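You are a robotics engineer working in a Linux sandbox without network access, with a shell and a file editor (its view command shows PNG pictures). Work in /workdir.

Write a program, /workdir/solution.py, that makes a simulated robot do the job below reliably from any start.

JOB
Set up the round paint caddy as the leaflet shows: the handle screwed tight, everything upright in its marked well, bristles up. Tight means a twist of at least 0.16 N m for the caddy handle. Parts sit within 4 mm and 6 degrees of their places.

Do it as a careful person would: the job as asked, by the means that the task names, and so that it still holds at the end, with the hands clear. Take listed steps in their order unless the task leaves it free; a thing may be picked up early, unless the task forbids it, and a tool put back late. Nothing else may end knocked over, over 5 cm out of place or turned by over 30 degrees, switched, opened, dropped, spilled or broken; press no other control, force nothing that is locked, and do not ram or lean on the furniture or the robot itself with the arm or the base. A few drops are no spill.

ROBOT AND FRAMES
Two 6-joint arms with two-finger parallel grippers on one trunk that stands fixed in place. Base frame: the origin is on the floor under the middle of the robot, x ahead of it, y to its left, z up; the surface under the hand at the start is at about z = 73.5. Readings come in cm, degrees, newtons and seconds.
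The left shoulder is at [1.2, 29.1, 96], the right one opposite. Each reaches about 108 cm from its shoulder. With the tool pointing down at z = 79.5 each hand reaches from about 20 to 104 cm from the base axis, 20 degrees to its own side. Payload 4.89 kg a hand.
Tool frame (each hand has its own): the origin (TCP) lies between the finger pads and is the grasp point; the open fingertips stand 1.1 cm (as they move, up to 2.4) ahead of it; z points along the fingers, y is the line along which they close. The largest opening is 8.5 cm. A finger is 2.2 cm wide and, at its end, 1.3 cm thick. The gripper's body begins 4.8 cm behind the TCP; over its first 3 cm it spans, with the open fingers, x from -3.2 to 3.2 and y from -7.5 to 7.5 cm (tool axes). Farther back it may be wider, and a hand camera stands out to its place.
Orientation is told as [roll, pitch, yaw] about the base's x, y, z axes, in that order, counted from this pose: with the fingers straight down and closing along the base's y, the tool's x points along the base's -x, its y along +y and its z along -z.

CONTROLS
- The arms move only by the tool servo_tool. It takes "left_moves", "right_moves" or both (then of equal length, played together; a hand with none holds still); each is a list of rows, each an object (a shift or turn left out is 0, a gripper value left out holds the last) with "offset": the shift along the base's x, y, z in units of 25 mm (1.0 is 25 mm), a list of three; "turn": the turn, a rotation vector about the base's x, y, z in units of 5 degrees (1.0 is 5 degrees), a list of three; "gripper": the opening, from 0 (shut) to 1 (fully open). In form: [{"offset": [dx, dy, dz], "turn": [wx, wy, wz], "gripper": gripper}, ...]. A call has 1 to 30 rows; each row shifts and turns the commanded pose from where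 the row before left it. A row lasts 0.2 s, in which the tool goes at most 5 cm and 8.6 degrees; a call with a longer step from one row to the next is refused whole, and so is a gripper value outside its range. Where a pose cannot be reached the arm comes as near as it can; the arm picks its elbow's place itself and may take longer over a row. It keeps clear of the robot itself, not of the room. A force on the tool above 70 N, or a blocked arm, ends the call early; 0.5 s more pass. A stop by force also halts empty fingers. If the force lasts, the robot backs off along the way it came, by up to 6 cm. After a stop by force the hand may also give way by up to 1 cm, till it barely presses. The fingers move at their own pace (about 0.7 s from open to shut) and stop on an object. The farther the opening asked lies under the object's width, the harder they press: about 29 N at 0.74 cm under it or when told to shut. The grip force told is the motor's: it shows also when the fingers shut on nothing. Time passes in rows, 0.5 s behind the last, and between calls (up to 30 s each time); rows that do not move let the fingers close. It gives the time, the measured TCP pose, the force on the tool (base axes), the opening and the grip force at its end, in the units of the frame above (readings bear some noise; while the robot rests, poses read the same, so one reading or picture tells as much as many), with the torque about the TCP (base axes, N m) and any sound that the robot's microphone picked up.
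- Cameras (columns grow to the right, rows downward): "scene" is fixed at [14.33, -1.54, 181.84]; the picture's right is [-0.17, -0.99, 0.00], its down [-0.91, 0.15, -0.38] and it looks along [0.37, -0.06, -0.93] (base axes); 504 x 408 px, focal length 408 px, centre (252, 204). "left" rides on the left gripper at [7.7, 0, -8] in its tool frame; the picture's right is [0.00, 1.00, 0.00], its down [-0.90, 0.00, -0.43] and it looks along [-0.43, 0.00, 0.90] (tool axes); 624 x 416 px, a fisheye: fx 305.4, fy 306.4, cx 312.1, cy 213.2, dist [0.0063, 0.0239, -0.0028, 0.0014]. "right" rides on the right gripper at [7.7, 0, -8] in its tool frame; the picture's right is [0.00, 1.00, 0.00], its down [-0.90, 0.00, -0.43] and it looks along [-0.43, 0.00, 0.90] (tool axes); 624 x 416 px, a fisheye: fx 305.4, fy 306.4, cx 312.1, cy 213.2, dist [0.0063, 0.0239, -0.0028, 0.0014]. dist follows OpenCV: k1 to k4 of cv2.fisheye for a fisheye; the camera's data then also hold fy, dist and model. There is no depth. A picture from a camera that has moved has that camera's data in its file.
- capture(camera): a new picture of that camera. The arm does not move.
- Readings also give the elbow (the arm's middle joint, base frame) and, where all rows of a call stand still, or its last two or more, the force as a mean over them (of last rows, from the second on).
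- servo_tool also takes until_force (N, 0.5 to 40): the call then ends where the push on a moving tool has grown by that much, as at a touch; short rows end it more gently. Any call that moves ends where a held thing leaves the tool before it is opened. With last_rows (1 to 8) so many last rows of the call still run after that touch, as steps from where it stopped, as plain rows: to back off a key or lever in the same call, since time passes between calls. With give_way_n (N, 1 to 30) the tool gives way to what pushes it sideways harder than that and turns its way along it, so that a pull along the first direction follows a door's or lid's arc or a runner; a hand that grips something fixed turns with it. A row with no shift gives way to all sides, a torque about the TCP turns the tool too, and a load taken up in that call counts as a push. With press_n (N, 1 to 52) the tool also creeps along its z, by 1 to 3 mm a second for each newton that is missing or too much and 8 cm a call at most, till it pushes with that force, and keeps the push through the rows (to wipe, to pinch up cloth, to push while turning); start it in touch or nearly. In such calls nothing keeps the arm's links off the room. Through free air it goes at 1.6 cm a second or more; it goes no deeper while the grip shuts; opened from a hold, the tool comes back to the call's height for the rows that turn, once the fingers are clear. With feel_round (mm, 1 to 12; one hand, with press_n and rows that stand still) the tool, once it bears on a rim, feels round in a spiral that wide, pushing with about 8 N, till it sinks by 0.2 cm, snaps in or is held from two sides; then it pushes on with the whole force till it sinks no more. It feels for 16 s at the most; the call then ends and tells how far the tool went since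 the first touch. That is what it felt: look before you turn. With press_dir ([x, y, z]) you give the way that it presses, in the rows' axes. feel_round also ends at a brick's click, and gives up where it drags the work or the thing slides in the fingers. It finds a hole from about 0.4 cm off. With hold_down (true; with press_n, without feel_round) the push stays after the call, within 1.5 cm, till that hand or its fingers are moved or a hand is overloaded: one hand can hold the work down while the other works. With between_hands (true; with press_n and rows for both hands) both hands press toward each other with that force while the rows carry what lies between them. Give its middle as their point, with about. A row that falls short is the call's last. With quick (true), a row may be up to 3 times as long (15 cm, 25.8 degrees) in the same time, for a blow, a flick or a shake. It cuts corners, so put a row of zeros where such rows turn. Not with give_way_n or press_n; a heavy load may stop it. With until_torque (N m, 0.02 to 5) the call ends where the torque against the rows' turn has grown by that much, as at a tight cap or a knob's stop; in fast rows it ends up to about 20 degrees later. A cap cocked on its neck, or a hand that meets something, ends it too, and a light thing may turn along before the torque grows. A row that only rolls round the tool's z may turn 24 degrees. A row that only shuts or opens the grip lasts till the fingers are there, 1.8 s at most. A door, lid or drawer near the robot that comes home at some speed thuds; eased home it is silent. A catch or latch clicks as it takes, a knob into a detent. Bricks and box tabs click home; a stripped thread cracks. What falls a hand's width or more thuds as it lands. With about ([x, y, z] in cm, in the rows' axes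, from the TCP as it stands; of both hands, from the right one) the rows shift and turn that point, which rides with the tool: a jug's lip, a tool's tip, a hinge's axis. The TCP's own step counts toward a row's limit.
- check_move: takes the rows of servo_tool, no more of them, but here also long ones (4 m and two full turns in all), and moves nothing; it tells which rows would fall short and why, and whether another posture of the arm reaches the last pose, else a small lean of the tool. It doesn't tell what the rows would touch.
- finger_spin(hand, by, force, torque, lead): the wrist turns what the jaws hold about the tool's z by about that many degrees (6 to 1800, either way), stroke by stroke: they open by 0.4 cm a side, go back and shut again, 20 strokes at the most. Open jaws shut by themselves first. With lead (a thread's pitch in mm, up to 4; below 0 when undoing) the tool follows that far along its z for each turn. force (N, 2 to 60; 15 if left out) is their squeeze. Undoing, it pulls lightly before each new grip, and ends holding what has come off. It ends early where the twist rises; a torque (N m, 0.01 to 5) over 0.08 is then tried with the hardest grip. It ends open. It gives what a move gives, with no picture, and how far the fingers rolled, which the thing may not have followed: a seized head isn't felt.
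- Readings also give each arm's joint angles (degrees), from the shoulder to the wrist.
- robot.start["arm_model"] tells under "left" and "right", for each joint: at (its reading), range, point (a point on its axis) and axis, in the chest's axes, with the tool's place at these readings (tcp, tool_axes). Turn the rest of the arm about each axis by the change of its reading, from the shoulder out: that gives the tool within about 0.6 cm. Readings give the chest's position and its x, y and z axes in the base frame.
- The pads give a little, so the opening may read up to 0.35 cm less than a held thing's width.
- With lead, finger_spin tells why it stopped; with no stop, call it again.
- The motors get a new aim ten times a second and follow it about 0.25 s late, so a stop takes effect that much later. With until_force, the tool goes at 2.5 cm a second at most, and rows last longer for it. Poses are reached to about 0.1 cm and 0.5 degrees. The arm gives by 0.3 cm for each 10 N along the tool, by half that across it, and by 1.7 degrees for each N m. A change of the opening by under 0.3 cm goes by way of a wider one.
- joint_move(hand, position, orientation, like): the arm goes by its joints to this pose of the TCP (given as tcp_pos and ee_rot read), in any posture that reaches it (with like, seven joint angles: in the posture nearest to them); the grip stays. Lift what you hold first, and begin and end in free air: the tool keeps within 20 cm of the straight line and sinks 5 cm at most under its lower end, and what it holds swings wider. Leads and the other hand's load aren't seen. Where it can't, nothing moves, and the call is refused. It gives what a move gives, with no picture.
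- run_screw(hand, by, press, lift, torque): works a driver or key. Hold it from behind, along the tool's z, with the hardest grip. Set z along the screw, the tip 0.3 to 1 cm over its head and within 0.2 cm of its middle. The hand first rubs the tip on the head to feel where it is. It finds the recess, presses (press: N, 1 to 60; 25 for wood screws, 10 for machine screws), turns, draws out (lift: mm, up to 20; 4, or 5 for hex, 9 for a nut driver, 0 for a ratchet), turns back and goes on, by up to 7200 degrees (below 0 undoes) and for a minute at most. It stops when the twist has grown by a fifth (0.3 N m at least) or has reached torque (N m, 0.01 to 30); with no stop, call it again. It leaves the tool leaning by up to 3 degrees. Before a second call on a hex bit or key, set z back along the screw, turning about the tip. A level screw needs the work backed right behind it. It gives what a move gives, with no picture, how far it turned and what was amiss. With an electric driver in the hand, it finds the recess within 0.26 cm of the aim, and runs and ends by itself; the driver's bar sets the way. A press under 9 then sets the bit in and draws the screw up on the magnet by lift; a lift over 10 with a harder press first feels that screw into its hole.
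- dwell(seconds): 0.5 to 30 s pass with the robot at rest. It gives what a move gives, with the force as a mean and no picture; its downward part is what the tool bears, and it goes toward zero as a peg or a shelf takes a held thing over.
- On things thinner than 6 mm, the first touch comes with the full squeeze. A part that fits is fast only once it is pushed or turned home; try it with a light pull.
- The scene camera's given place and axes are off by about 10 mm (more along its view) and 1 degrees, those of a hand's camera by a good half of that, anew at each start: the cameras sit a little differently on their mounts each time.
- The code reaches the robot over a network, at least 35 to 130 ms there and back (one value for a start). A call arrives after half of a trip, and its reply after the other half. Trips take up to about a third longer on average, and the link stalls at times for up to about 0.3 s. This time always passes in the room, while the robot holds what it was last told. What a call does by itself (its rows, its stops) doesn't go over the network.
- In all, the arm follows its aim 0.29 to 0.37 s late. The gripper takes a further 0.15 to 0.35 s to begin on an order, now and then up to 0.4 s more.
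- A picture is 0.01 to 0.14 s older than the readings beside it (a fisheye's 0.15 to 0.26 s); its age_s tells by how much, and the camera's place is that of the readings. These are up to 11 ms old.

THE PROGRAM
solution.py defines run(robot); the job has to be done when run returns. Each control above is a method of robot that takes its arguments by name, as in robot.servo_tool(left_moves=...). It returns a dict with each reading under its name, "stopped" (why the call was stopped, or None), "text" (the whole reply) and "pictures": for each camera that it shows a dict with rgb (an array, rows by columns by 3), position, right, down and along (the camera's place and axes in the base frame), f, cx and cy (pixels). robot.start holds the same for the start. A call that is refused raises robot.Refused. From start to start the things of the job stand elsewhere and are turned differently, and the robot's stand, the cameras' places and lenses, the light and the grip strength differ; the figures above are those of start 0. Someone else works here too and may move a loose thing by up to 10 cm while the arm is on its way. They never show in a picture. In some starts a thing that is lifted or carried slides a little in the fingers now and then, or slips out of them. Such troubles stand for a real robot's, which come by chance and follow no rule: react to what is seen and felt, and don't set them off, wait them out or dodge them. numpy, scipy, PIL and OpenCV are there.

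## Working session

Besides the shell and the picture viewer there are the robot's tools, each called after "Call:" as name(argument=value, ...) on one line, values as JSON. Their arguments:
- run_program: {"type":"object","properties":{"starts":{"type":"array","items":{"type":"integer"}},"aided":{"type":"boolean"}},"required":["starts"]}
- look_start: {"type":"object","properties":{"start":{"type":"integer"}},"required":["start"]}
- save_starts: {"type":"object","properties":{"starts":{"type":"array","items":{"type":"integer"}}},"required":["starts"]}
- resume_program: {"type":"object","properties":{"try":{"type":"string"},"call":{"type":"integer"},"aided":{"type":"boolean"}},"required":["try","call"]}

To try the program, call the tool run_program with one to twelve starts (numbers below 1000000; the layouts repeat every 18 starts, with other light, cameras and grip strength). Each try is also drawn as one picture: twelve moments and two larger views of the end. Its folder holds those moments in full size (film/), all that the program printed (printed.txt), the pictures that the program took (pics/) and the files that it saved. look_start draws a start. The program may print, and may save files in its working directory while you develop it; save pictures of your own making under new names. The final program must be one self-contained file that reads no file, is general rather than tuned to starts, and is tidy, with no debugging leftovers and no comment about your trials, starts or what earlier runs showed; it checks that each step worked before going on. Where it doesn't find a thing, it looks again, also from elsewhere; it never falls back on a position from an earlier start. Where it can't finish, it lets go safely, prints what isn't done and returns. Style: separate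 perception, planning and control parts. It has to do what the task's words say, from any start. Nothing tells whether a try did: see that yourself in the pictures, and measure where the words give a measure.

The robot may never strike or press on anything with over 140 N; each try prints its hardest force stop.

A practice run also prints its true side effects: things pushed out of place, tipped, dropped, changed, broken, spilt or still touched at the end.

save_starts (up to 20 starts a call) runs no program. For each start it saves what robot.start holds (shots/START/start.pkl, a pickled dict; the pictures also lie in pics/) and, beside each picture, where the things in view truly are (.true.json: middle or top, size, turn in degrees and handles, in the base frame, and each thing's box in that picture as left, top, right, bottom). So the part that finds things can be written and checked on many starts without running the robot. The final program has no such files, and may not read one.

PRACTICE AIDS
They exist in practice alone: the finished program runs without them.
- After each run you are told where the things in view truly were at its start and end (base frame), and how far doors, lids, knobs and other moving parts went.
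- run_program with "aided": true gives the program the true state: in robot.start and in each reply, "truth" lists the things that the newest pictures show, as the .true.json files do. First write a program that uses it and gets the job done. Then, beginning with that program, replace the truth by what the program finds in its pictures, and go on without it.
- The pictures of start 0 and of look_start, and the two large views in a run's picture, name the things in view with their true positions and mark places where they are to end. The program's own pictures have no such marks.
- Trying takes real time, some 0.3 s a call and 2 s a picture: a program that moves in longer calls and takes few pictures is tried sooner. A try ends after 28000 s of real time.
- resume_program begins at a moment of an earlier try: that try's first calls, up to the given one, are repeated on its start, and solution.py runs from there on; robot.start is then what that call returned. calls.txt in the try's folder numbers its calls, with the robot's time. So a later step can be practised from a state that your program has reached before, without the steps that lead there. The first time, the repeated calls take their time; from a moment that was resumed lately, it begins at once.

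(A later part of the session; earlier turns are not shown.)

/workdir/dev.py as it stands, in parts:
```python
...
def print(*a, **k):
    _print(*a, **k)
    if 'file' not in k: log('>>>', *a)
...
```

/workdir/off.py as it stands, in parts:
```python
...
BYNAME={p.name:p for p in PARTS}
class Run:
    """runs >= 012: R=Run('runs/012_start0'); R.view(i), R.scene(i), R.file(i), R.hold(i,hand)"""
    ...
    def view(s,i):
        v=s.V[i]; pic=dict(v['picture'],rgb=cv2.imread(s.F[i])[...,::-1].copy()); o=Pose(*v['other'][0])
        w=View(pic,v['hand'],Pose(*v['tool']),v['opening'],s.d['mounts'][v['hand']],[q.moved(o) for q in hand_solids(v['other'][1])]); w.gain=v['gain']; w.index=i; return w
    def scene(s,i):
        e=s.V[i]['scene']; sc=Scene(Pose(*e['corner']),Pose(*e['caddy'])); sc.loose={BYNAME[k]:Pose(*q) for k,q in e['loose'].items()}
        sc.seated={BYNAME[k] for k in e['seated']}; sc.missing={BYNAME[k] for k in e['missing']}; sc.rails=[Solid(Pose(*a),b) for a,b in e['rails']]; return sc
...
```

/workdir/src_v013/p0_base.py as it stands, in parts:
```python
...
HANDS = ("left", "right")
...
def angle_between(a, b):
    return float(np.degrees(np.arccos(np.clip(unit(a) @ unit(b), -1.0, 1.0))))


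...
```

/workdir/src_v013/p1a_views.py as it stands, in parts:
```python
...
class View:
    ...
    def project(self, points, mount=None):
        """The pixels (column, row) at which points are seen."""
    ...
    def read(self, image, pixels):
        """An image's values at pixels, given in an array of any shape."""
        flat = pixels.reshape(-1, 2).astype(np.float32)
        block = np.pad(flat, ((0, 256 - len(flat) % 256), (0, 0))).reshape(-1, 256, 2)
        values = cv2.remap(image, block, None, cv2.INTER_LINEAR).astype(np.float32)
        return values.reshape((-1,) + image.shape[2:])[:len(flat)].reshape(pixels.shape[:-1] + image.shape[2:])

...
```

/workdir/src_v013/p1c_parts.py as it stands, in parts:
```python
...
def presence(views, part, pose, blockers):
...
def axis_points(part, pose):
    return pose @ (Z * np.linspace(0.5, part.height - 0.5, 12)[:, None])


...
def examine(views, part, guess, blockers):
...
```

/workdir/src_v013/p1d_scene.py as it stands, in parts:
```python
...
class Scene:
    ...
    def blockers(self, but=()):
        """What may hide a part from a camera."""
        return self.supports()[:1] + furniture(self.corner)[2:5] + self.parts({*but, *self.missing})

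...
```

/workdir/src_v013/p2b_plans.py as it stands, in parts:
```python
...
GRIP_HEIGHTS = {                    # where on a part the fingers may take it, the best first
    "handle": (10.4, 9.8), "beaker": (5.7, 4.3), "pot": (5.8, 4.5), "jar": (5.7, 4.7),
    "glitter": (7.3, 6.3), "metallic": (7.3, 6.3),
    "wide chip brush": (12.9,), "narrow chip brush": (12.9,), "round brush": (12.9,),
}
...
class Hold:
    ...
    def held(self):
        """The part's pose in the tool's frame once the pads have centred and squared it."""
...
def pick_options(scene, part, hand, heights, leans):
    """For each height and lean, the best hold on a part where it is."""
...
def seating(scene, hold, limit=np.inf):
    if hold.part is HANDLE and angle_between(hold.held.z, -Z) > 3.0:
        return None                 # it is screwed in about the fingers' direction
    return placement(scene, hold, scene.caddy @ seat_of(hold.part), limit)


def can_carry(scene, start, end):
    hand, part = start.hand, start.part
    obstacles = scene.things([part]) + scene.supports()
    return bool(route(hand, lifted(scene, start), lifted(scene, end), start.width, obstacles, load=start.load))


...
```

```bash
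cd /workdir && cat src/p1d_scene.py src/p1b_table.py
```

```text
# ======================================================================================
# Perception: what is where
# ======================================================================================

BELIEVABLE = 0.33                   # the least that pictures have to bear out of a part


class Scene:
    """What is known of the table and the things on it."""

    def __init__(self, corner, caddy):
        self.corner, self.caddy = corner, caddy
        self.loose = {}             # part: the pose in which it was last seen
        self.seated = set()
        self.missing = set(PARTS)   # not seen yet, or not found again where they were
        self.rails = []             # of the brush rest

    def pose_of(self, part):
        return self.caddy @ seat_of(part) if part in self.seated else self.loose[part]

    def note(self, part, pose):
        self.loose[part] = pose
        self.missing.discard(part)
        self.seated.discard(part)

    def note_seated(self, part):
        self.forget(part)
        self.seated.add(part)

    def doubt(self, part):
        """The part has to be sought; until it is found, its last place still counts as filled."""
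        self.note(part, self.pose_of(part))
        self.missing.add(part)

    def forget(self, part):
        self.loose.pop(part, None)
        self.missing.discard(part)
        self.seated.discard(part)

    def supposing(self, part, pose):
        """The scene as it would be with a part in another pose."""
        scene = Scene(self.corner, self.caddy)
        scene.loose, scene.seated, scene.missing = dict(self.loose), set(self.seated), set(self.missing)
        scene.rails = self.rails
        scene.note(part, pose)
        return scene

    def note_rest(self):
        """The rest's two rails run across under the brushes as they first lie."""
        for part in set(BRUSHES) & set(self.loose):
            pose = Pose(self.loose[part].place, axes_from(Z, self.loose[part].z)).at_height(TABLE_Z)
            self.rails += [box((-4.5, y - 0.5, 0.0), (4.5, y + 0.5, REST_HEIGHT)).moved(pose) for y in RAILS]

    def supports(self):
        """What parts may rest on: the caddy, the table and the brush rest."""
        caddy = rod(self.caddy.place, self.caddy.place - Z * CADDY_HEIGHT, CADDY_RADIUS)
        return [caddy, furniture(self.corner)[0]] + self.rails

    def headroom(self):
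        """The space over the table in which a part may stand unnoticed."""
        return box((0.0, 0.0, 0.0), (45.0, -125.0, TALLEST_VESSEL)).moved(self.corner)

    def parts(self, but=()):
        known = [part for part in PARTS if part not in but and (part in self.seated or part in self.loose)]
        return [solid.moved(self.pose_of(part)) for part in known for solid in part.solids()]

    def things(self, but=()):
        stud = rod(self.caddy.place, self.caddy.place + Z * STUD_HEIGHT, 0.5)
        return furniture(self.corner)[1:] + self.parts(but) + [stud] * (HANDLE not in but)

    def blockers(self, but=()):
        """What may hide a part from a camera."""
        return self.supports()[:1] + furniture(self.corner)[2:5] + self.parts({*but, *self.missing})

    def empty_wells(self):
        return [part for part in PARTS[1:] if part not in self.seated]


def stances(scene, part, near):
    """The ways in which a part may rest, the most usual first: spots for its clearest mark, directions, and
    whether it is a flat brush on its edge. It is sought leaning only around the place `near`."""
    mark, depth = MARKS[part.kind][0], float(part.half_depth(part.height / 2) if part.is_brush else part.radius)
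    flat_ground = scene.corner @ level_grid((0.0, -112.0), (44.0, 0.0), 0.45, 0.0).reshape(-1, 3)
    on_caddy = length((flat_ground - scene.caddy.place)[:, :2]) < CADDY_RADIUS
    ground = flat_ground + Z * CADDY_HEIGHT * on_caddy[:, None]
    level = heading(np.arange(0, 360, 5.0 if part.is_brush else 10.0))
    if part.is_brush:
        yield flat_ground[~on_caddy] + Z * (REST_HEIGHT + depth), level, False
    else:
        wells = np.array([scene.caddy @ seat_of(other).place for other in PARTS if other not in scene.seated])
        yield np.vstack([ground, wells]) + Z * mark, Z[None], False
    yield ground + Z * depth, level, False
    if part.flat:
        yield ground + Z * part.radius, level, True
    if near is not None:
        around = flat_ground[length((flat_ground - near)[:, :2]) < 22.0][::2]
        slopes = np.radians([-50.0, -36.0, -24.0, -12.0, 12.0, 24.0, 36.0, 50.0, 64.0, 77.0])
        directions = [heading(np.arange(0, 360, 9.0 / np.cos(a))) * np.cos(a) + Z * np.sin(a) for a in slopes]
        yield np.vstack([around + Z * z for z in np.arange(1.0, 13.0, 1.0)]), np.vstack(directions), False


def sightings(scene, views, kin, near):
    """Poses at which the views show parts of one kind in places that nothing else fills, with their qualities."""
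    part, found, blockers = kin[0], [], scene.blockers()
    filled = furniture(scene.corner) + scene.parts(scene.missing)
    for rank, (spots, directions, on_edge) in enumerate(stances(scene, part, near)):
        for solid in filled:
            spots = spots[solid.distance(spots) > 0.2]
        for guess in guess_poses(views, part, spots, directions, len(kin) + 3, on_edge):
            pose, share = examine(views, part, guess, blockers)
            quality = share * likeness(views, part, pose.place[None], pose.z[None], blockers, on_edge)[0]
            if quality > BELIEVABLE and gap(axis_points(part, pose), filled) > 0.1:
                found.append((quality * (0.85 if rank else 1.0), part, pose))
        if sum(quality > BELIEVABLE + 0.1 for quality, _, _ in apart(found)) >= len(kin):
            break
    return found


def apart(found):
    """The best of sightings that overlap."""
    kept, filled = [], []
    for quality, part, pose in sorted(found, key=lambda sighting: -sighting[0]):
        if gap(axis_points(part, pose), filled) > 0.1:
            kept.append((quality, part, pose))
            filled += [solid.moved(pose) for solid in part.solids()]
    return kept


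def find_missing(scene, views, near=None):
    """Seeks the missing parts in the views, and notes those that it finds."""
    kinds = {}
    for part in PARTS:
        if part in scene.missing:
            kinds.setdefault(part.kind, []).append(part)
    found = apart([sighting for kin in kinds.values() for sighting in sightings(scene, views, kin, near)])
    for kind, kin in kinds.items():
        poses = [pose for _, part, pose in found if part.kind == kind][:len(kin)]
        misfit = np.array([[wrong_paint(views, part, pose, scene.blockers()) for part in kin] for pose in poses])
        for row, column in zip(*linear_sum_assignment(misfit.reshape(len(poses), len(kin)))):
            if misfit[row, column] < (0.9 if len(poses) == len(kin) else 0.4):
                scene.note(kin[column], poses[row])


def in_plain_sight(scene, view, part):
    points = axis_points(part, scene.pose_of(part))
    seen = view.shows(view.project(points)) & ~hidden(view, points, scene.blockers([part]))
    return seen.mean() > 0.6 and seen[-3] and length(points[5] - view.camera().place) < 48.0


def recheck(scene, views, wanted=None):
    """Refits the loose parts that the views show, and in any case the wanted one; those that are gone become
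    missing."""
    for part in PARTS:
        if part in scene.loose:
            showing = [view for view in views if part is wanted or in_plain_sight(scene, view, part)]
            if showing:
                blockers = scene.blockers([part])
                pose, share = examine(showing, part, scene.loose[part], blockers)
                if borne_out(showing, part, pose, share, blockers):
                    scene.note(part, pose)
                else:
                    scene.missing.add(part)


def track_caddy(scene, view, in_the_way):
    """Refits the caddy in a picture from near. Gives whether it is still about where it was."""
    pose, share = fit_caddy([view], scene.caddy, scene.empty_wells(), blockers=scene.parts() + in_the_way)
    if share > 0.6:
        scene.caddy = pose
    return share > 0.6


def caddy_by_load(scene, views):
    """The caddy's rough pose, told by the handle and the vessels that it bears."""
    def agreement(parts, poses):
        feet = {part: np.array([pose @ seat_of(part).place for pose in poses]) for part in parts}
        return sum(likeness(views, part, feet[part], np.tile(Z, (len(poses), 1))) for part in parts)

    place = scene.caddy.place
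    poses = [Pose(spot) for spot in level_grid(place[:2] - 13.0, place[:2] + 13.0, 0.4, CADDY_TOP).reshape(-1, 3)]
    middle = poses[np.argmax(agreement([HANDLE], poses))]
    poses = [middle.spun(yaw) for yaw in range(0, 360, 2)]
    return poses[np.argmax(agreement(scene.seated - set(BRUSHES), poses))]


def relocate_caddy(scene, views):
    """Seeks the caddy around its last place. Gives whether it was found."""
    before, empty = scene.caddy, [part for part in VESSELS if part not in scene.seated]
    by_wells = len(empty) > len(VESSELS) / 2
    around = before.place[:2] - 13.0, before.place[:2] + 13.0
    for guess in (before, spot_caddy(views, *around, empty)[0] if by_wells else caddy_by_load(scene, views)):
        scene.caddy = guess
        pose, share = fit_caddy(views, guess, scene.empty_wells(), reaches=(10, 8, 5, 3, 2), blockers=scene.parts())
        if share > 0.7:
            scene.caddy = pose
            return True
    scene.caddy = before
    return False


def seat_fit(scene, views, part):
    """The pose in which the pictures show a part at its seat, or None if they do not show it there.
    It takes more than one picture to tell its height and its lean."""
    seat, blockers = scene.caddy @ seat_of(part), scene.blockers([part])
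    views, freedoms = best_views(views, part, seat, 3), shifts(0.2 * X, 0.2 * Y)
    if len(views) > 1:
        freedoms += shifts(0.7 * Z) + turns(4.0 * X, 4.0 * Y) * part.is_brush
    pose, share = fit_part(views, part, seat, freedoms, seat.place + Z * WELL_DEPTH / 2, blockers)
    return pose if borne_out(views, part, pose, share, blockers) else None


def sits_well(scene, views, part):
    pose, seat = seat_fit(scene, views, part), scene.caddy @ seat_of(part)
    return bool(pose) and length(pose.place - seat.place) < 0.5 and angle_between(pose.z, Z) < 6.0


def fit_held(views, part, tool, held, slack, blockers):
    """Refits a part that is between the pads, where it can slide and swing about the line along which they close.
    `held` is its pose in the tool's frame; `slack` tells how far it may be off across and along the fingers, and
    how far it may have swung. Gives its new pose in that frame and the share of its outline that fits."""
    freedoms = shifts(tool.x * slack[0], tool.z * slack[1]) + turns(tool.y * slack[2])
    pose, share = fit_part(views, part, tool @ held, freedoms, tool.place, blockers)
    return tool.inverse() @ pose, share


def locate_held(views, part, tool, held, blockers):
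    """Like fit_held, for a part that may have slid or swung far."""
    best = fit_held(views, part, tool, held, (0.5, 0.5, 4.0), blockers)
    for swing in (0.0, -12.0, 12.0, -24.0, 24.0, -36.0, 36.0):
        if best[1] < 0.6 or not swing:
            rough, _ = fit_held(views, part, tool, Pose(axes=turn(Y * swing)) @ held, (0.9, 1.6, 7.0), blockers)
            found = fit_held(views, part, tool, rough, (0.25, 0.25, 2.0), blockers)
            best = found if found[1] > best[1] + 0.03 else best
    return best


class Imprint:
    """How a held part looks in the holding hand's picture. That stays the same until it slides in the fingers,
    which moves it up or down in the picture."""

    def __init__(self, view, load, blockers):
        points, mask = view.tool @ load, np.zeros_like(view.clear)
        pixels, blocked = view.project(points).astype(int), hidden(view, points, blockers)
        for pixel in pixels:
            cv2.circle(mask, pixel, 4, 255, -1)
        mask = cv2.morphologyEx(mask, cv2.MORPH_CLOSE, np.ones((15, 15), np.uint8))
        for pixel in pixels[blocked]:
            cv2.circle(mask, pixel, 10, 0, -1)
        rise = length(cv2.Sobel(view.logarithm(1.0), cv2.CV_32F, 0, 1, scale=1 / 8))
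        self.mask, self.edges = (mask & view.clear) > 0, rise / (rise + 0.05)

    def differs(self, other):
        mask, steps = self.mask & other.mask, np.arange(-24, 25)
        if mask.sum() < 1000:
            return False
        matches = [np.corrcoef(self.edges[mask], np.roll(other.edges, step, axis=0)[mask])[0, 1] for step in steps]
        return abs(steps[np.argmax(matches)]) > 1 or max(matches) < 0.35


# ======================================================================================
# Perception: the table
# ======================================================================================

def find_corner(views, caddy):
    """The table's front left corner: where its grey top ends against the brown floor.
    Gives the corner and the weaker of the two edges' contrasts."""
    step = 0.25
    grid = level_grid(caddy.place[:2] - (42.0, 30.0), caddy.place[:2] + (8.0, 85.0), step, TABLE_Z)
    browns = []
    for view in views:
        pixels = view.project(grid)
        colours = np.log(view.read(view.rgb, pixels) + 4.0)
        brown, seen = colours[..., 0] - colours[..., 2], view.shows(pixels)
        browns.append(np.where(seen, brown, np.nan))

    def edge(window, axis, sign):
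        slopes = np.concatenate([np.diff(brown[window], axis=axis) for brown in browns], axis=1 - axis)
        seen = np.isfinite(slopes).sum(axis=1 - axis)
        mean = np.nansum(np.clip(sign * slopes, -0.15, 0.15), axis=1 - axis) / np.maximum(seen, 30)
        contrast = ndimage.uniform_filter1d(mean, 5) * 5
        return int(np.argmax(contrast)), float(contrast.max())

    front, front_contrast = edge(np.s_[:120, :300], 0, -1.0)
    left, left_contrast = edge(np.s_[front + 6:front + 70, 280:], 1, 1.0)
    return Pose(grid[front, 280 + left] + (step / 2, step / 2, 0.0)), min(front_contrast, left_contrast)


def table_points(corner, caddy, step):
    """Points of the table's top that the furniture and the caddy leave bare."""
    points = corner @ level_grid((1.5, -105.0), (37.0, -1.5), step, 0.0).reshape(-1, 3)
    local = points - corner.place
    bare = (local[:, 0] < 22.5) | (local[:, 1] < -48.0)
    return points[bare & (length((points - caddy.place)[:, :2]) > CADDY_RADIUS + 2.0)]


def table_colour(view, points, blockers):
    """The colour in which the view shows the table at these points, or None if it shows too little of it."""
    pixels = view.project(points)
    seen = view.shows(pixels) & (length(points - view.camera().place) < 65.0)
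    seen[seen] = ~hidden(view, points[seen], blockers)
    return np.median(view.read(view.rgb, pixels[seen]), axis=0) if seen.sum() >= 25 else None
```

```bash
cd /workdir && cat src/p1a_views.py src/p1c_parts.py
```

```text
# ======================================================================================
# Perception: pictures
# ======================================================================================

COLOURS = {                         # hue, its spread, least saturation, least brightness
    "orange": (-22.0, 24.0, 0.17, -2.0),
    "clay": (-25.0, 24.0, 0.10, -2.0),
    "green": (188.0, 22.0, 0.10, -2.0),
    "blue": (150.0, 16.0, 0.15, -2.0),
    "brass": (-74.0, 18.0, 0.14, -1.0),
    "gold": (-76.0, 16.0, 0.22, -2.0),
    "amber": (-70.0, 14.0, 0.30, -1.0),
    "wood": (-76.0, 26.0, 0.07, -0.2),
}


def ramp(value, low, high):
    return np.clip((value - low) / (high - low), 0.0, 1.0)


def colour_match(colour, logarithms):
    """How well colours (logarithms, 0 for the table top) match a named one, from 0 to 1."""
    red, blue = logarithms[..., 0] - logarithms[..., 1], logarithms[..., 2] - logarithms[..., 1]
    saturation, brightness = np.hypot(red, blue), logarithms.mean(axis=-1)
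    if colour not in COLOURS:
        dark = ramp(brightness, -0.2, -0.55)
        return ramp(saturation, 0.3, 0.2) * {"black": dark, "silver": 1.0}.get(colour, 1.0 - dark)
    hue, spread, least_saturation, least_brightness = COLOURS[colour]
    off_hue = np.abs(wrapped(np.degrees(np.arctan2(blue, red)) - hue))
    match = ramp(off_hue, spread + 8.0, spread - 4.0) * ramp(saturation / least_saturation, 0.6, 1.3)
    if colour == "wood":                # pale wood may be overexposed
        match = np.maximum(match, ramp(brightness, 0.15, 0.3) * ramp(saturation, 0.2, 0.1))
    return match * ramp(brightness, least_brightness - 0.2, least_brightness + 0.1)


class View:
    """A hand camera's picture. `mount` is the hand's shared estimate of how its camera really sits."""

    def __init__(self, picture, hand, tool, opening, mount, other_hand=()):
        self.hand, self.tool, self.opening, self.mount, self.other_hand = hand, tool, opening, mount, other_hand
        self.rgb = np.asarray(picture["rgb"], np.uint8)
        self.nominal = Pose(picture["position"], np.column_stack([picture[k] for k in ("right", "down", "along")]))
        self.focal = np.array([picture["f"], picture["fy"]])
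        self.centre = np.array([picture["cx"], picture["cy"]])
        self.distortion = np.asarray(picture["dist"])
        self.clear = self.unblocked()
        self.balance(np.full(3, np.median(self.rgb[self.clear > 0])))

    def balance(self, table_colour):
        self.gain, self.maps = 1.0 / np.maximum(table_colour, 1.0).astype(np.float32), {}

    def camera(self, mount=None):
        mount = self.mount if mount is None else mount
        return self.nominal @ Pose(mount[:3], turn(mount[3:6]))

    def project(self, points, mount=None):
        """The pixels (column, row) at which points are seen."""
        camera = self.camera(mount)
        q = (np.asarray(points) - camera.place) @ camera.axes
        off_axis = np.sqrt(q[..., 0] ** 2 + q[..., 1] ** 2) + 1e-9
        angle = np.minimum(np.arctan2(off_axis, q[..., 2]), 1.5)
        radius = angle * np.polyval(np.r_[self.distortion[::-1], 1.0], angle * angle)
        return self.centre + self.focal * q[..., :2] * (radius / off_axis)[..., None]

    def unblocked(self):
        """The pixels that show the room, not the fingers or the lens's dark corners."""
        rows, columns = np.indices(self.rgb.shape[:2])
        clear = np.uint8(255) * (np.hypot(columns - self.centre[0], rows - self.centre[1]) < 335)
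        for solid in finger_solids(self.opening):
            pixels = self.project(self.tool @ solid.surface(1.0))
            cv2.fillConvexPoly(clear, cv2.convexHull(pixels.astype(np.int32)), 0)
        return cv2.erode(clear, np.ones((7, 7), np.uint8), borderValue=0)

    def read(self, image, pixels):
        """An image's values at pixels, given in an array of any shape."""
        flat = pixels.reshape(-1, 2).astype(np.float32)
        block = np.pad(flat, ((0, 256 - len(flat) % 256), (0, 0))).reshape(-1, 256, 2)
        values = cv2.remap(image, block, None, cv2.INTER_LINEAR).astype(np.float32)
        return values.reshape((-1,) + image.shape[2:])[:len(flat)].reshape(pixels.shape[:-1] + image.shape[2:])

    def shows(self, pixels):
        return self.read(self.clear, pixels) > 252

    def colours(self, pixels):
        """Colours on a scale on which the table top is (1, 1, 1)."""
        return self.read(self.rgb, pixels) * self.gain

    def logarithm(self, blur):
        return np.log(cv2.GaussianBlur(self.rgb * self.gain, (0, 0), blur) + 0.05)

    def likeness(self, colour, pixels):
        """How well pixels match a named colour, from 0 to 1."""
        if colour not in self.maps:
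            self.maps[colour] = (255 * colour_match(colour, self.logarithm(0.6))).astype(np.uint8)
        return self.read(self.maps[colour], pixels) / 255

    def edginess(self, pixels, normals, blur):
        """How clear an edge with these normals lies at the pixels, from 0 to 1."""
        if blur not in self.maps:
            image = self.logarithm(blur)
            dx, dy = (cv2.Sobel(image, cv2.CV_32F, *order, scale=blur / 8) for order in ((1, 0), (0, 1)))
            self.maps[blur] = np.dstack([(dx * dx - dy * dy).sum(axis=-1), (2 * dx * dy).sum(axis=-1)])
            self.maps[blur][self.clear == 0] = 0.0
        doubled = np.stack([normals[..., 0] ** 2 - normals[..., 1] ** 2, 2 * normals[..., 0] * normals[..., 1]], -1)
        strength = np.sqrt(np.maximum((self.read(self.maps[blur], pixels) * doubled).sum(axis=-1), 0.0))
        return strength / (strength + 0.06)


def level_grid(low, high, step, z):
    """Points of a level plane, indexed by x and y."""
    xs, ys = np.meshgrid(np.arange(low[0], high[0], step), np.arange(low[1], high[1], step), indexing="ij")
    return np.stack([xs, ys, np.full_like(xs, z)], axis=-1)


def hidden(view, points, blockers):
    """Which points the camera sees only through, or close past, one of the solids."""
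    result, eye = np.zeros(len(points), bool), view.camera().place
    if not blockers:
        return result
    rays = unit(eye - points)
    for solid in blockers:
        to_solid, size = solid.pose.place - points, length(np.array(solid.half)) + 0.4
        near = (length(cross(to_solid, rays)) < size) & ((to_solid * rays).sum(axis=1) > -size)
        if near.any():
            sight = points[near, None] + rays[near, None] * np.arange(0.5, 24.0, 0.7)[:, None]
            result[near] |= solid.distance(sight).min(axis=1) < 0.3
    return result


def pixel_normals(view, points, outward, tangents):
    """The pixels of points on an outline, and the outline's outward normals in the picture."""
    pixels = view.project(points)
    along = view.project(points + 0.01 * tangents) - pixels
    normals = unit(np.stack([along[:, 1], -along[:, 0]], axis=-1))
    flip = np.sign(((view.project(points + 0.01 * outward) - pixels) * normals).sum(axis=1))
    return pixels, normals * flip[:, None]


def find_edges(view, pixels, normals, reach, rise):
    """Looks along the normals for the strongest edges. `rise` turns colour profiles and their slopes
    into edge strengths. Gives the edges' pixels and strengths (0 where there is none to see)."""
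    steps = np.arange(-reach - 2.0, reach + 2.01, 0.25)
    path = pixels[:, None] + steps[None, :, None] * normals[:, None]
    profiles = view.colours(path)
    slopes = 4.0 * ndimage.gaussian_filter1d(profiles, 3.0, axis=1, order=1)
    strength = rise(profiles, slopes) * view.shows(path)
    best = 8 + np.argmax(strength[:, 8:-8], axis=1)
    before, peak, after = (strength[np.arange(len(best)), best + k] for k in (-1, 0, 1))
    is_peak = (peak >= before) & (peak >= after) & (before > 0) & (after > 0)
    fraction = np.clip(0.5 * (before - after) / np.minimum(before - 2 * peak + after, -1e-9), -0.5, 0.5)
    return pixels + normals * (steps[best] + 0.25 * fraction)[:, None], peak * is_peak


# ======================================================================================
# Perception: the caddy, and the cameras' mounts
# ======================================================================================

def caddy_pose(x, y, yaw, z=CADDY_TOP):
    return Pose((x, y, z), turn(Z * yaw))


def caddy_outline(wells):
    """Points on the caddy's rim and on the rims of these parts' wells, with normals into the wood."""
    ring = heading(np.arange(0, 360, 6.0))
    points, normals = [ring * CADDY_RADIUS], [-ring]
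    for part in wells:
        mouth = seat_of(part).at_height(0.0)
        if part.well_radius:
            out = ring[::5 if part.is_brush else 2]
            rim = out * part.well_radius
        else:
            sides = [(X, 0.7 * k * SLOT_HALF[1] * Y + SLOT_HALF[0] * X) for k in np.linspace(-1, 1, 5)]
            sides += [(Y, 0.3 * k * SLOT_HALF[0] * X + SLOT_HALF[1] * Y) for k in (-1, 0, 1)]
            out, rim = (np.vstack([column, -column]) for column in np.transpose(sides, (1, 0, 2)))
        points.append(mouth @ rim)
        normals.append(out @ mouth.axes.T)
    return np.vstack(points), np.vstack(normals)


def spot_caddy(views, low, high, wells=VESSELS):
    """The caddy's rough pose: its pattern of dark wells in a pale disc is sought in all turns.
    Gives the pose and the match (up to 1)."""
    step, margin = 0.4, 14.4
    grid = level_grid(np.subtract(low, margin), np.add(high, margin), step, CADDY_TOP)
    local = level_grid((-margin, -margin), (margin + 0.1, margin + 0.1), step, 0.0)
    best = (-1.0, None)
    for view in views:
        pixels = view.project(grid)
        grey, seen = view.colours(pixels).mean(axis=-1), view.shows(pixels)
        grey = np.where(seen, grey, np.percentile(grey[seen], 70) if seen.any() else 0.0).astype(np.float32)
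        detail = grey - cv2.GaussianBlur(grey, (0, 0), 8.0)
        for yaw in range(0, 360, 5):
            pattern = (length(local) < CADDY_RADIUS) * 0.5 + 0.5
            for part in wells:
                mouth = heading(part.well_angle + yaw) * WELL_CIRCLE
                pattern[length(local - mouth) < part.well_radius] = 0.1
            pattern = (pattern - cv2.GaussianBlur(pattern, (0, 0), 8.0)).astype(np.float32)
            match = cv2.matchTemplate(detail, pattern, cv2.TM_CCOEFF_NORMED)
            i, j = np.unravel_index(np.argmax(match), match.shape)
            if match[i, j] > best[0]:
                best = (float(match[i, j]), caddy_pose(*(grid[i, j, :2] + margin), yaw))
    return best[1], best[0]


def fit_caddy(views, caddy, wells=PARTS[1:], calibrate=(), reaches=(8, 4, 2, 2), blockers=()):
    """Fits the caddy's outline to the pictures, and with it the mounts of the hands in `calibrate`.
    Gives the pose and the share of the outline in sight that fits to a pixel."""
    outline, into_wood = caddy_outline(wells)
    mounts = {view.hand: view.mount for view in views}
    start = np.r_[caddy.place[:2], bearing(caddy.x)]
    values = np.concatenate([start] + [mounts[hand] for hand in calibrate])
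    prior = np.r_[0.01, 0.01, 1.0, np.full(len(values) - 3, 0.3)]
    origin = np.r_[start, np.zeros(len(values) - 3)]

    def mount_of(view, v):
        return v[3 + 6 * calibrate.index(view.hand):][:6] if view.hand in calibrate else view.mount

    def misfit(v):
        points = caddy_pose(*v[:3]) @ outline
        return np.concatenate([((view.project(points[used], mount_of(view, v)) - edges) * normals).sum(axis=1)
                               for view, used, edges, normals in found] + [(v - origin) * prior])

    for reach in reaches:
        pose, found, in_sight = caddy_pose(*values[:3]), [], 0
        points, outward = pose @ outline, into_wood @ pose.axes.T
        for view in views:
            pixels, normals = pixel_normals(view, points, outward, cross(Z, outward))
            edges, strength = find_edges(view, pixels, normals, reach, lambda _, slopes: slopes.mean(axis=-1))
            visible = view.shows(pixels) & ~hidden(view, points, blockers)
            used = visible & (strength > 0.06)
            found.append((view, used, edges[used], normals[used]))
            in_sight += visible.sum()
        values = least_squares(misfit, values, loss="cauchy", f_scale=0.2 * reach, max_nfev=12).x
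        for index, hand in enumerate(calibrate):
            mounts[hand][:] = values[3 + 6 * index:][:6]
    fitting = (np.abs(misfit(values)[:-len(values)]) < 1.0).sum()
    return caddy_pose(*values[:3]), fitting / max(in_sight, 16)


# ======================================================================================
# Perception: the parts
# ======================================================================================

class Mesh:
    """A part's surface as rings of small faces."""

    def __init__(self, part):
        self.part = part
        rings, colours = [(0.0, 0.0)], []
        for half_width, z, colour in part.profile + ((0.0, part.height, "top"),):
            count = int(np.ceil(np.hypot(half_width - rings[-1][0], z - rings[-1][1]) / 0.45))
            rings += [tuple(ring) for ring in np.linspace(rings[-1], (half_width, z), count + 1)[1:]]
            colours += [colour] * count
        widths, heights = np.array(rings).T
        around = heading(np.arange(0, 360, 11.25 if part.radius > 0.5 else 30.0))
        depths = widths
        if part.flat:
            around = np.array([(x, y, 0.0) for x, y in [(1, k) for k in np.linspace(-1, 1, 9)]])
            around, depths = np.vstack([around, -around]), np.minimum(widths * 10.0, BRUSH_HALF_THICK)
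            widths = np.maximum(widths, part.half_width(heights) * (widths == 0))
        self.corners = around * np.column_stack([depths, widths, 0 * widths])[:, None] + heights[:, None, None] * Z
        following = np.roll(self.corners, -1, axis=1)
        self.middles = (self.corners[:-1] + self.corners[1:] + following[:-1] + following[1:]) / 4
        self.normals = unit(cross(following[1:] - self.corners[:-1], self.corners[1:] - following[:-1]))
        self.colours = np.array(colours)

    def covers(self, points, eye):
        """Which of its own points the part hides from an eye; all in the part's frame."""
        sight = points[:, None] + unit(eye - points)[:, None] * np.arange(0.4, 13.0, 0.5)[:, None]
        z = sight[..., 2]
        x, y = np.abs(sight[..., 0]) / self.part.half_depth(z), np.abs(sight[..., 1]) / self.part.half_width(z)
        size = np.maximum(x, y) if self.part.flat else np.hypot(x, y)
        return ((size < 0.94) & (z > 0.05) & (z < self.part.height - 0.05)).any(axis=1)

    def facing(self, eye):
        return (unit(eye - self.middles) * self.normals).sum(axis=-1)

    def outline(self, eye):
        """Points of the silhouette, of sharp edges and of borders between colours, with their tangents and
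        outward directions."""
        front, corners = self.facing(eye) > 0, self.corners
        following = np.roll(corners, -1, axis=1)
        sharp = (self.normals * np.roll(self.normals, 1, axis=1)).sum(axis=-1) < 0.3
        along = (front != np.roll(front, 1, axis=1)) | (front & sharp)
        level = (front[:-1] != front[1:]) | (front[1:] & (self.colours[:-1] != self.colours[1:])[:, None])
        starts = np.vstack([corners[:-1][along], corners[1:-1][level]])
        ends = np.vstack([corners[1:][along], following[1:-1][level]])
        inner = np.vstack([np.where(front[..., None], self.middles, np.roll(self.middles, 1, axis=1))[along],
                           np.where(front[1:, :, None], self.middles[1:], self.middles[:-1])[level]])
        points = (starts + ends) / 2
        seen = ~self.covers(points, eye) & (length(ends - starts) > 0.05)
        return points[seen], unit(ends - starts)[seen], unit(points - inner)[seen]


@lru_cache(maxsize=None)
def mesh_of(part):
    return Mesh(part)


def surface_colours(view, part, pose, blockers=()):
    """The colours that a view shows on a part's surface, with the heights of those places on the part."""
    mesh, eye = mesh_of(part), pose.inverse() @ view.camera().place
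    points = mesh.middles[mesh.facing(eye) > 0.35]
    pixels = view.project(pose @ points)
    seen = view.shows(pixels) & ~mesh.covers(points, eye)
    seen[seen] = ~hidden(view, pose @ points[seen], blockers)
    return view.colours(pixels[seen]), points[seen, 2]


MARKS = {                           # heights on a part at which its colours tell it, the clearest first
    "handle": (9.9, 6.0, 4.0, 2.0, 0.3),
    "beaker": (2.8, 4.8, 0.9),
    "pot": (5.8, 3.4, 1.2),
    "jar": (6.6, 4.3, 1.5),
    "glitter": (9.0, 9.8, 8.4),
    "metallic": (9.0, 9.8, 8.1),
    "wide chip brush": (9.6, 0.7, 3.8, 6.5, 12.1, 14.0, 16.1),
    "narrow chip brush": (9.6, 0.7, 3.8, 6.5, 12.1, 14.0, 16.1),
    "round brush": (7.0, 1.0, 4.5, 9.5, 11.0, 13.8),
}


def likeness(views, part, feet, axes, blockers=(), on_edge=False):
    """How well the pictures' colours agree with a part that has its foot and its axis in each of these places.
    Its colours have to show across its width, and not beside it."""
    total, weight = np.zeros(len(feet)), np.zeros(len(feet))
    marks = MARKS[part.kind]
    for view in views:
        shown = view.shows(view.project(np.stack([feet + axes * z for z in (min(marks), max(marks))]))).any(axis=0)
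        foot, axis = feet[shown], axes[shown]
        side = unit(cross(axis, Z if part.flat else view.camera().place - foot))
        front = cross(side, axis)
        for z in marks:
            colour, middle = part.colour_at(z), foot + axis * z
            width, depth = (part.half_width(z), part.half_depth(z))[::-1 if on_edge else 1]
            face = middle + front * depth * 0.8
            inside = view.project(np.stack([face - 0.6 * width * side, face + 0.6 * width * side]))
            score = view.likeness(colour, inside).mean(axis=0)
            if colour in COLOURS or colour == "black":
                outside = view.project(np.stack([middle - (width + 0.7) * side, middle + (width + 0.7) * side]))
                score *= 1.0 - 0.8 * view.likeness(colour, outside).mean(axis=0)
            seen = (view.shows(inside).all(axis=0) & ~hidden(view, face, blockers)) * (2.0 if z == marks[0] else 1.0)
            total[shown] += seen * score
            weight[shown] += seen
    return total / np.maximum(weight + 1.0, min(len(views), 2) * (len(marks) + 1.0) * (0.5 if blockers else 1.0))


def presence(views, part, pose, blockers):
    """How much of a part's most telling colour shows where a pose would have it, from 0 to 1."""
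    key, matches = part.colour_at(MARKS[part.kind][0]), []
    for view in views:
        colours, heights = surface_colours(view, part, pose, blockers)
        keyed = np.array([part.colour_at(z) == key for z in heights], bool)
        logarithms = np.log(colours[keyed] + 0.05)
        unshaded = logarithms - np.minimum(logarithms.mean(axis=1, keepdims=True), 0.0)
        matches += list(colour_match(key if key in COLOURS else "silver", unshaded))
    return sum(matches) / max(len(matches), 12)


def borne_out(views, part, pose, share, blockers):
    """Whether a fit that began where the part was expected has met it."""
    return share > 0.45 and presence(views, part, pose, blockers) > 0.45


def guess_poses(views, part, spots, directions, count, on_edge=False):
    """The likeliest poses of a part that has its clearest mark at one of the spots and points in one of the
    directions."""
    mark = MARKS[part.kind][0]
    if len(directions) > 1:
        total, seen = np.zeros(len(spots)), np.zeros(len(spots))
        for view in views:
            pixels = view.project(spots)
            shown = view.shows(pixels)
            total, seen = total + shown * view.likeness(part.colour_at(mark), pixels), seen + shown
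        share = total / np.maximum(seen, min(len(views), 2))
        best = np.argsort(-share)[:100000 // len(directions)]
        spots = spots[best[share[best] > 0.25]]
    axes = np.tile(directions, (len(spots), 1))
    feet = np.repeat(spots, len(directions), axis=0) - axes * mark
    scores, poses = likeness(views, part, feet, axes, on_edge=on_edge), []
    while len(poses) < count and len(scores) and scores.max() > 0.2:
        best = np.argmax(scores)
        poses.append(Pose(feet[best], axes_from(axes[best], cross(axes[best], Z) + 1e-6 * Y)).spun(90.0 * on_edge))
        apart = length(feet - feet[best]) + 4.0 * length(axes - axes[best])
        scores[apart < 2.5] = 0.0
    return poses


def shifts(*vectors):
    return [np.r_[vector, 0.0, 0.0, 0.0] for vector in vectors]


def turns(*rotation_vectors):
    return [np.r_[0.0, 0.0, 0.0, vector] for vector in rotation_vectors]


def fit_part(views, part, pose, freedoms, pivot=None, blockers=(), stiffness=0.3):
    """Fits a part's outline to the pictures. Each freedom is a shift and a turn about the pivot, as far as the
    pose may be off. Gives the pose and the share of the outline in sight that fits."""
    freedoms = np.array(freedoms).reshape(-1, 6)
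    pivot = pose @ (Z * part.height / 2) if pivot is None else pivot

    def moved(values):
        shift, rotation = np.split(values @ freedoms, 2)
        return Pose(pivot + shift, turn(rotation)) @ pose.shifted(-pivot)

    def outlines(values):
        """For each view: the outline's pixels, its normals and how the pixels move with each freedom."""
        now = moved(values)
        for view in views:
            local, tangents, outward = mesh_of(part).outline(now.inverse() @ view.camera().place)
            pixels, normals = pixel_normals(view, now @ local, outward @ now.axes.T, tangents @ now.axes.T)
            seen = view.shows(pixels)
            seen[seen] = ~hidden(view, now @ local[seen], [*blockers, *view.other_hand])
            slopes = [(view.project(moved(values + 0.01 * step) @ local[seen]) - pixels[seen]) / 0.01
                      for step in np.eye(len(values))]
            if seen.sum() >= 8:
                yield view, pixels[seen], normals[seen], np.reshape(slopes, (len(values), seen.sum(), 2))

    values = np.zeros(len(freedoms))
    for span, blur in ((1.0, 3.0), (0.35, 1.8), (0.12, 1.2)):
        seen_outlines = list(outlines(values))
        travel = np.max([np.abs(slopes).max(axis=(1, 2)) for *_, slopes in seen_outlines] + [0.0 * values], axis=0)
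        count = int(np.clip(np.prod(2.0 + 2.0 * span * travel / blur), 50, 5000))
        tried = np.vstack([0.0 * values, np.random.default_rng(0).uniform(-span, span, (count, len(values)))])
        scores = -stiffness * ((values + tried) ** 2).sum(axis=1)
        for view, pixels, normals, slopes in seen_outlines:
            scores += view.edginess(pixels + np.tensordot(tried, slopes, 1), normals, blur).sum(axis=1)
        values = values + tried[np.argmax(scores)]

    share = 0.0
    for reach in (3.0, 2.0):
        rates, offsets, in_sight = [np.zeros((0, len(values)))], [[]], 0
        for view, pixels, normals, slopes in outlines(values):
            edges, strength = find_edges(view, pixels, normals, reach,
                                         lambda colours, rise: length(rise / (colours + 0.05)))
            used, in_sight = strength > 0.045, in_sight + len(pixels)
            rates.append((slopes * normals).sum(axis=-1).T[used])
            offsets.append(((edges - pixels) * normals).sum(axis=1)[used])
        rates, offsets, step = np.vstack(rates), np.concatenate(offsets), 0.0 * values
        for _ in range(6):
            weighted = rates.T / (1.0 + (offsets - rates @ step) ** 2)
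            step = np.linalg.solve(weighted @ rates + stiffness * 10.0 * np.eye(len(values)),
                                   weighted @ offsets - stiffness * 10.0 * values)
        values, share = values + step, (np.abs(offsets - rates @ step) < 1.3).sum() / max(in_sight, 30)
    return moved(values), float(share)


def axis_points(part, pose):
    return pose @ (Z * np.linspace(0.5, part.height - 0.5, 12)[:, None])


def best_views(views, part, pose, count):
    """The views that show a part best: whole, from near and from above."""
    def worth(view):
        sight = view.camera().place - points[6]
        return view.shows(view.project(points)).mean() ** 3 * (0.3 + unit(sight)[2]) / length(sight)

    points = axis_points(part, pose)
    return sorted((view for view in views if worth(view) > 0.0), key=worth, reverse=True)[:count]


def upright(pose):
    return pose.z[2] > 0.97


def examine(views, part, guess, blockers):
    """Refines the pose of a part that stands or lies somewhere. Gives the pose and the share of its outline
    that fits. From a single picture, the part's height and slope are taken as they are."""
    views, across = best_views(views, part, guess, 4), unit(cross(guess.z, Z))
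    freedoms = shifts(X, Y) if upright(guess) else shifts(0.55 * across, cross(across, Z)) + turns(5.0 * Z)
    pose, share = fit_part(views, part, guess, freedoms, blockers=blockers)
    if len(views) > 1 and not upright(guess) and share > 0.3:
        freedoms = shifts(0.5 * X, 0.5 * Y, 0.8 * Z) + turns(2.0 * Z, 7.0 * across) + turns(15.0 * pose.z) * part.flat
        sloping, sloping_share = fit_part(views, part, pose, freedoms, blockers=blockers)
        if sloping_share > share + 0.15:
            pose, share = sloping, sloping_share
    return pose, share


def wrong_paint(views, part, pose, blockers):
    """How badly a bottle's body fits the paint that this part holds, from 0 to 1. Pearl is warmer than silver,
    and paler when set against the cap, which has the same light."""
    if part.kind not in ("glitter", "metallic"):
        return 0.0
    golds, pearls = [], []
    for view in best_views(views, part, pose, 5):
        colours, heights = surface_colours(view, part, pose, blockers)
        body, cap = (np.log(colours[(heights > low) & (heights < high)] + 0.05) for low, high in ((2, 7), (8.2, 10)))
        grey = body[colour_match("silver", body) > 0.5]
        if len(body) >= 15:
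            golds.append(colour_match("gold", body).mean())
        if len(grey) >= 15 and len(cap) >= 5:
            pearls.append(np.median(grey.mean(axis=1)) - np.median(cap[:, 0]) + 2.5 * np.median(grey[:, 0] - grey[:, 2]))
    gold = ramp(np.mean(golds), 0.05, 0.5) if golds else 0.5
    pearl = ramp(np.mean(pearls), -0.67, 0.33) if pearls else 0.5
    if part.kind == "glitter":
        pearl = 0.0
    return float(1.0 - {"gold": gold, "pearl": (1 - gold) * pearl, "silver": (1 - gold) * (1 - pearl)}[part.colour_at(3.0)])
```

```bash
cd /workdir && export OMP_NUM_THREADS=1 OPENBLAS_NUM_THREADS=1 && tail -32 runs/013_start6/log.txt | cut -c1-220 | uniq | head -40; cat > /tmp/a.py <<'E'
exec(open('/workdir/off.py').read())
R=Run('runs/013_start6'); n=len(R.V)-1
sc=R.scene(n); p=BYNAME['gold metallic']
print(n, {k.name:v.place for k,v in sc.loose.items()}, [s.name for s in sc.seated], sc.corner.place, sc.caddy.place)
for hand in HANDS:
    for pick in pick_options(sc,p,hand,GRIP_HEIGHTS[p.kind],range(0,91,15)):
        pl=seating(sc,pick)
        print(hand,'lean %.0f'%angle_between(pick.held.z,-Z),'cost %.1f'%pick.cost, pl and ('%.1f'%pl.cost, can_carry(sc,pick,pl)))
E
python /tmp/a.py
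```

```text
[267]  lower left 0.00 err [-0.01  0.05  0.  ] l [57.12 13.17 81.97] [ 0.1  0.  25.6] F[ 0.8 -0.7  0.8] o3.5
[273]  seat silver glitter v56 (array([-0.02,  0.02,  0.  ]), 'lean 0.0') sh 0.78 pr 0.97 [57.1  13.12 80.5 ] TRUE [57.1, 13.2, 80.5] tilt 0 yaw 173.0
[273] PLAN pearl metallic left lean 0 cost 0.5  t 639.6 cpu 102 mem 313 15:13
[276]  recheck v57 missing [] [63.21 35.39 78.6 ] moved [-0.06 -0.07  0.  ] sh 0.87 pr 0.92 TRUE [63.2, 35.4, 78.6] tilt 0 yaw -9.0
[282]  grip l [63.28 35.37 80.86] [-0.1 -0.1  0.2] F[ 0.4 -0.1  0.6] o3.43 width 3.36 err [-0.07 -0.02 -0.06]
[289]   SLID
[289] SHOW_LOAD
[295]   held v61,60 LOCATE foot [0.04 0.   7.8 ] d [-0.04  0.    0.44] swing -0.6 share 0.57 mid [54.57 24.72 93.1 ] [54.56 24.72 92.66] TRUE [54.5, 24.7, 92.6] tilt 0 yaw -9.0
[302]   stop servo_tool stopped in row 13 (left hand): the force on the tool changed by as muc [] l [56.43 -3.42 85.4 ] [-0.1  0.4 -0.2] F[ 0.7  0.4 -0.8] o3.43 
[302]  lower left 2.90 err [-0.06  0.03  2.9 ] l [56.43 -3.42 85.4 ] [-0.1  0.4 -0.2] F[ 0.7  0.4 -0.8] o3.43
[311]   stop servo_tool stopped in row 25 (left hand): the force on the tool changed by as muc [] l [56.51 -3.44 82.58] [-0.1  0.6 -0.2] F[-0.6  0.  -0.2] o3.43 
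[311]  lower left 0.08 err [-0.03  0.02  0.08] l [56.51 -3.44 82.58] [-0.1  0.6 -0.2] F[-0.6  0.  -0.2] o3.43
[317]  seat pearl metallic v65 (array([-0.11, -0.01,  0.  ]), 'lean 0.0') sh 0.76 pr 0.98 [56.42 -3.48 79.8 ] TRUE [56.3, -3.5, 79.8] tilt 0 yaw -9.0
[317] >>> Trying again: no hand can take the gold metallic where it is.
[317] >>> Giving up: the gold metallic could not be put in its place.
[318] >>> Not done: gold metallic, silver metallic, wide brush, narrow brush, fine brush.
[318] END t 747.4 cpu 126
65 {'gold metallic': array([ 65.65, -37.95,  83.79]), 'silver metallic': array([82.49, -2.9 , 73.5 ]), 'wide brush': array([ 70.82, -13.72,  74.91]), 'narrow brush': array([ 77.47, -14.06,  75.12]), 'fine brush': array([ 82.09, -14.31,  75.1 ])} ['pearl metallic', 'gold glitter', 'mixing beaker', 'silver glitter', 'flake pot', 'caddy handle', 'base coat jar'] [45.29 66.02 73.5 ] [61.16  4.64 77.9 ]
right lean 90 cost 9.7 None
```

```bash
cd /workdir && export OMP_NUM_THREADS=1 OPENBLAS_NUM_THREADS=1 && grep -n "gold metallic\|find_missing\|>>>" runs/013_start6/log.txt | cut -c1-260 | uniq | head -40; cat > /tmp/a.py <<'E'
exec(open('/workdir/off.py').read())
R=Run('runs/013_start6')
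last=None
for i,v in enumerate(R.V):
    if v['scene']:
        q=v['scene']['loose'].get('gold metallic'); t=[t['centre'] for t in v['truth'] if 'gold' in t['name'] and 'metallic' in t['name']] if v['truth'] else None
        s=(None if q is None else (q[0].round(1).tolist(), q[1][:,2].round(2).tolist()), 'gold metallic' in v['scene']['missing'], t)
        if s!=last: print(i,v['tag'],s)
        last=s
E
python /tmp/a.py
```

```text
3:[42]  find_missing v0,1,2,3,4,5,6,7,8,9,10,11,12 missing [] {}
17:[82]  recheck v18 missing ['gold metallic'] [59.07 43.63 76.3 ] moved [ 0.06 -0.    0.  ] sh 0.90 pr 0.98 TRUE [59.1, 43.7, 76.3] tilt 0 yaw 2.0
22:[109]  recheck v23 missing ['gold metallic'] [58.87 23.76 76.8 ] moved [-0.06 -0.24  0.  ] sh 0.80 pr 1.00 TRUE [58.8, 23.7, 76.8] tilt 0 yaw -116.0
29:[150]  recheck v30 missing ['gold metallic', 'base coat jar'] [ 60.65 -22.93  77.2 ] moved [0. 0. 0.] sh 0.17 pr 0.00 TRUE [55.7, -18.2, 77.2] tilt 0 yaw -104.0
30:[150] >>> Trying again: the base coat jar is no longer where it was.
32:[162]  recheck v31,32,33,34 missing ['gold metallic', 'base coat jar']
33:[162]  find_missing v31,32,33,34 missing [] {'base coat jar': ([55.7, -18.2, 77.2], np.float64(1.0)), 'gold metallic': ([68.1, -41.2, 80.8], np.float64(-0.59))}
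71:[317] >>> Trying again: no hand can take the gold metallic where it is.
72:[317] >>> Trying again: no hand can take the gold metallic where it is.
73:[317] >>> Trying again: no hand can take the gold metallic where it is.
74:[317] >>> Trying again: no hand can take the gold metallic where it is.
75:[317] >>> Trying again: no hand can take the gold metallic where it is.
76:[317] >>> Trying again: no hand can take the gold metallic where it is.
77:[317] >>> Trying again: no hand can take the gold metallic where it is.
78:[317] >>> Trying again: no hand can take the gold metallic where it is.
79:[317] >>> Trying again: no hand can take the gold metallic where it is.
80:[317] >>> Trying again: no hand can take the gold metallic where it is.
81:[317] >>> Trying again: no hand can take the gold metallic where it is.
82:[317] >>> Trying again: no hand can take the gold metallic where it is.
83:[317] >>> Trying again: no hand can take the gold metallic where it is.
84:[317] >>> Trying again: no hand can take the gold metallic where it is.
85:[317] >>> Trying again: no hand can take the gold metallic where it is.
86:[317] >>> Trying again: no hand can take the gold metallic where it is.
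87:[317] >>> Giving up: the gold metallic could not be put in its place.
88:[318] >>> Not done: gold metallic, silver metallic, wide brush, narrow brush, fine brush.
4 run (None, True, [[65.2, 25.2, 78.6]])
13 pick (([65.2, 25.2, 73.5], [0.0, 0.0, 1.0]), False, [[65.2, 25.2, 78.6]])
14 pick (([65.3, 25.5, 73.5], [0.0, 0.0, 1.0]), False, [[65.2, 25.2, 78.6]])
19 pick (([65.3, 25.5, 73.5], [0.0, 0.0, 1.0]), True, [[65.2, 25.2, 78.6]])
35 pick (([65.6, -37.9, 83.8], [0.49, -0.65, -0.59]), False, [[65.2, 25.2, 78.6]])
```

```bash
cd /workdir && export OMP_NUM_THREADS=1 OPENBLAS_NUM_THREADS=1 && cat sv.sh && ./sv.sh 013_start6 3 0.8 18 31 32 33 34 23; cat > /tmp/a.py <<'E'
exec(open('/workdir/off.py').read())
R=Run('runs/013_start6'); sc=R.scene(18); p=BYNAME['gold metallic']
v=R.view(18); bl=sc.blockers([p])
pose,share=examine([v],p,sc.loose[p],bl); print(pose.place,share,presence([v],p,pose,bl), v.project(axis_points(p,sc.loose[p]))[[0,-1]], v.gain)
for i in (14,15,16,17,19,23): print(i, R.V[i]['tag'], R.V[i]['hand'], R.V[i]['gain'])
E
python /tmp/a.py
```

```text
#!/bin/bash
# sv.sh run ncols scale idx... -> v/a.png
cd /workdir; F=($(ls runs/$1/pics/*.png | grep -v '/000_' | sort -V)); c=$2; s=$3; shift 3; L=""; for i in "$@"; do L="$L ${F[$i]}"; done; python3 vz.py v/a.png $c $s $L
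[65.26 25.14 73.5 ] 0.8650793650793651 0.4297881 [[122.56 256.69]
 [ 66.84 326.05]] [0.01 0.01 0.01]
14 pick right [0.01 0.01 0.01]
15 hover_over_seat right [0.01 0.01 0.01]
16 hover_over_seat right [0.01 0.01 0.01]
17 insert right [0.01 0.01 0.01]
19 pick left [0.01 0.01 0.01]
23 pick left [0.01 0.01 0.01]
```

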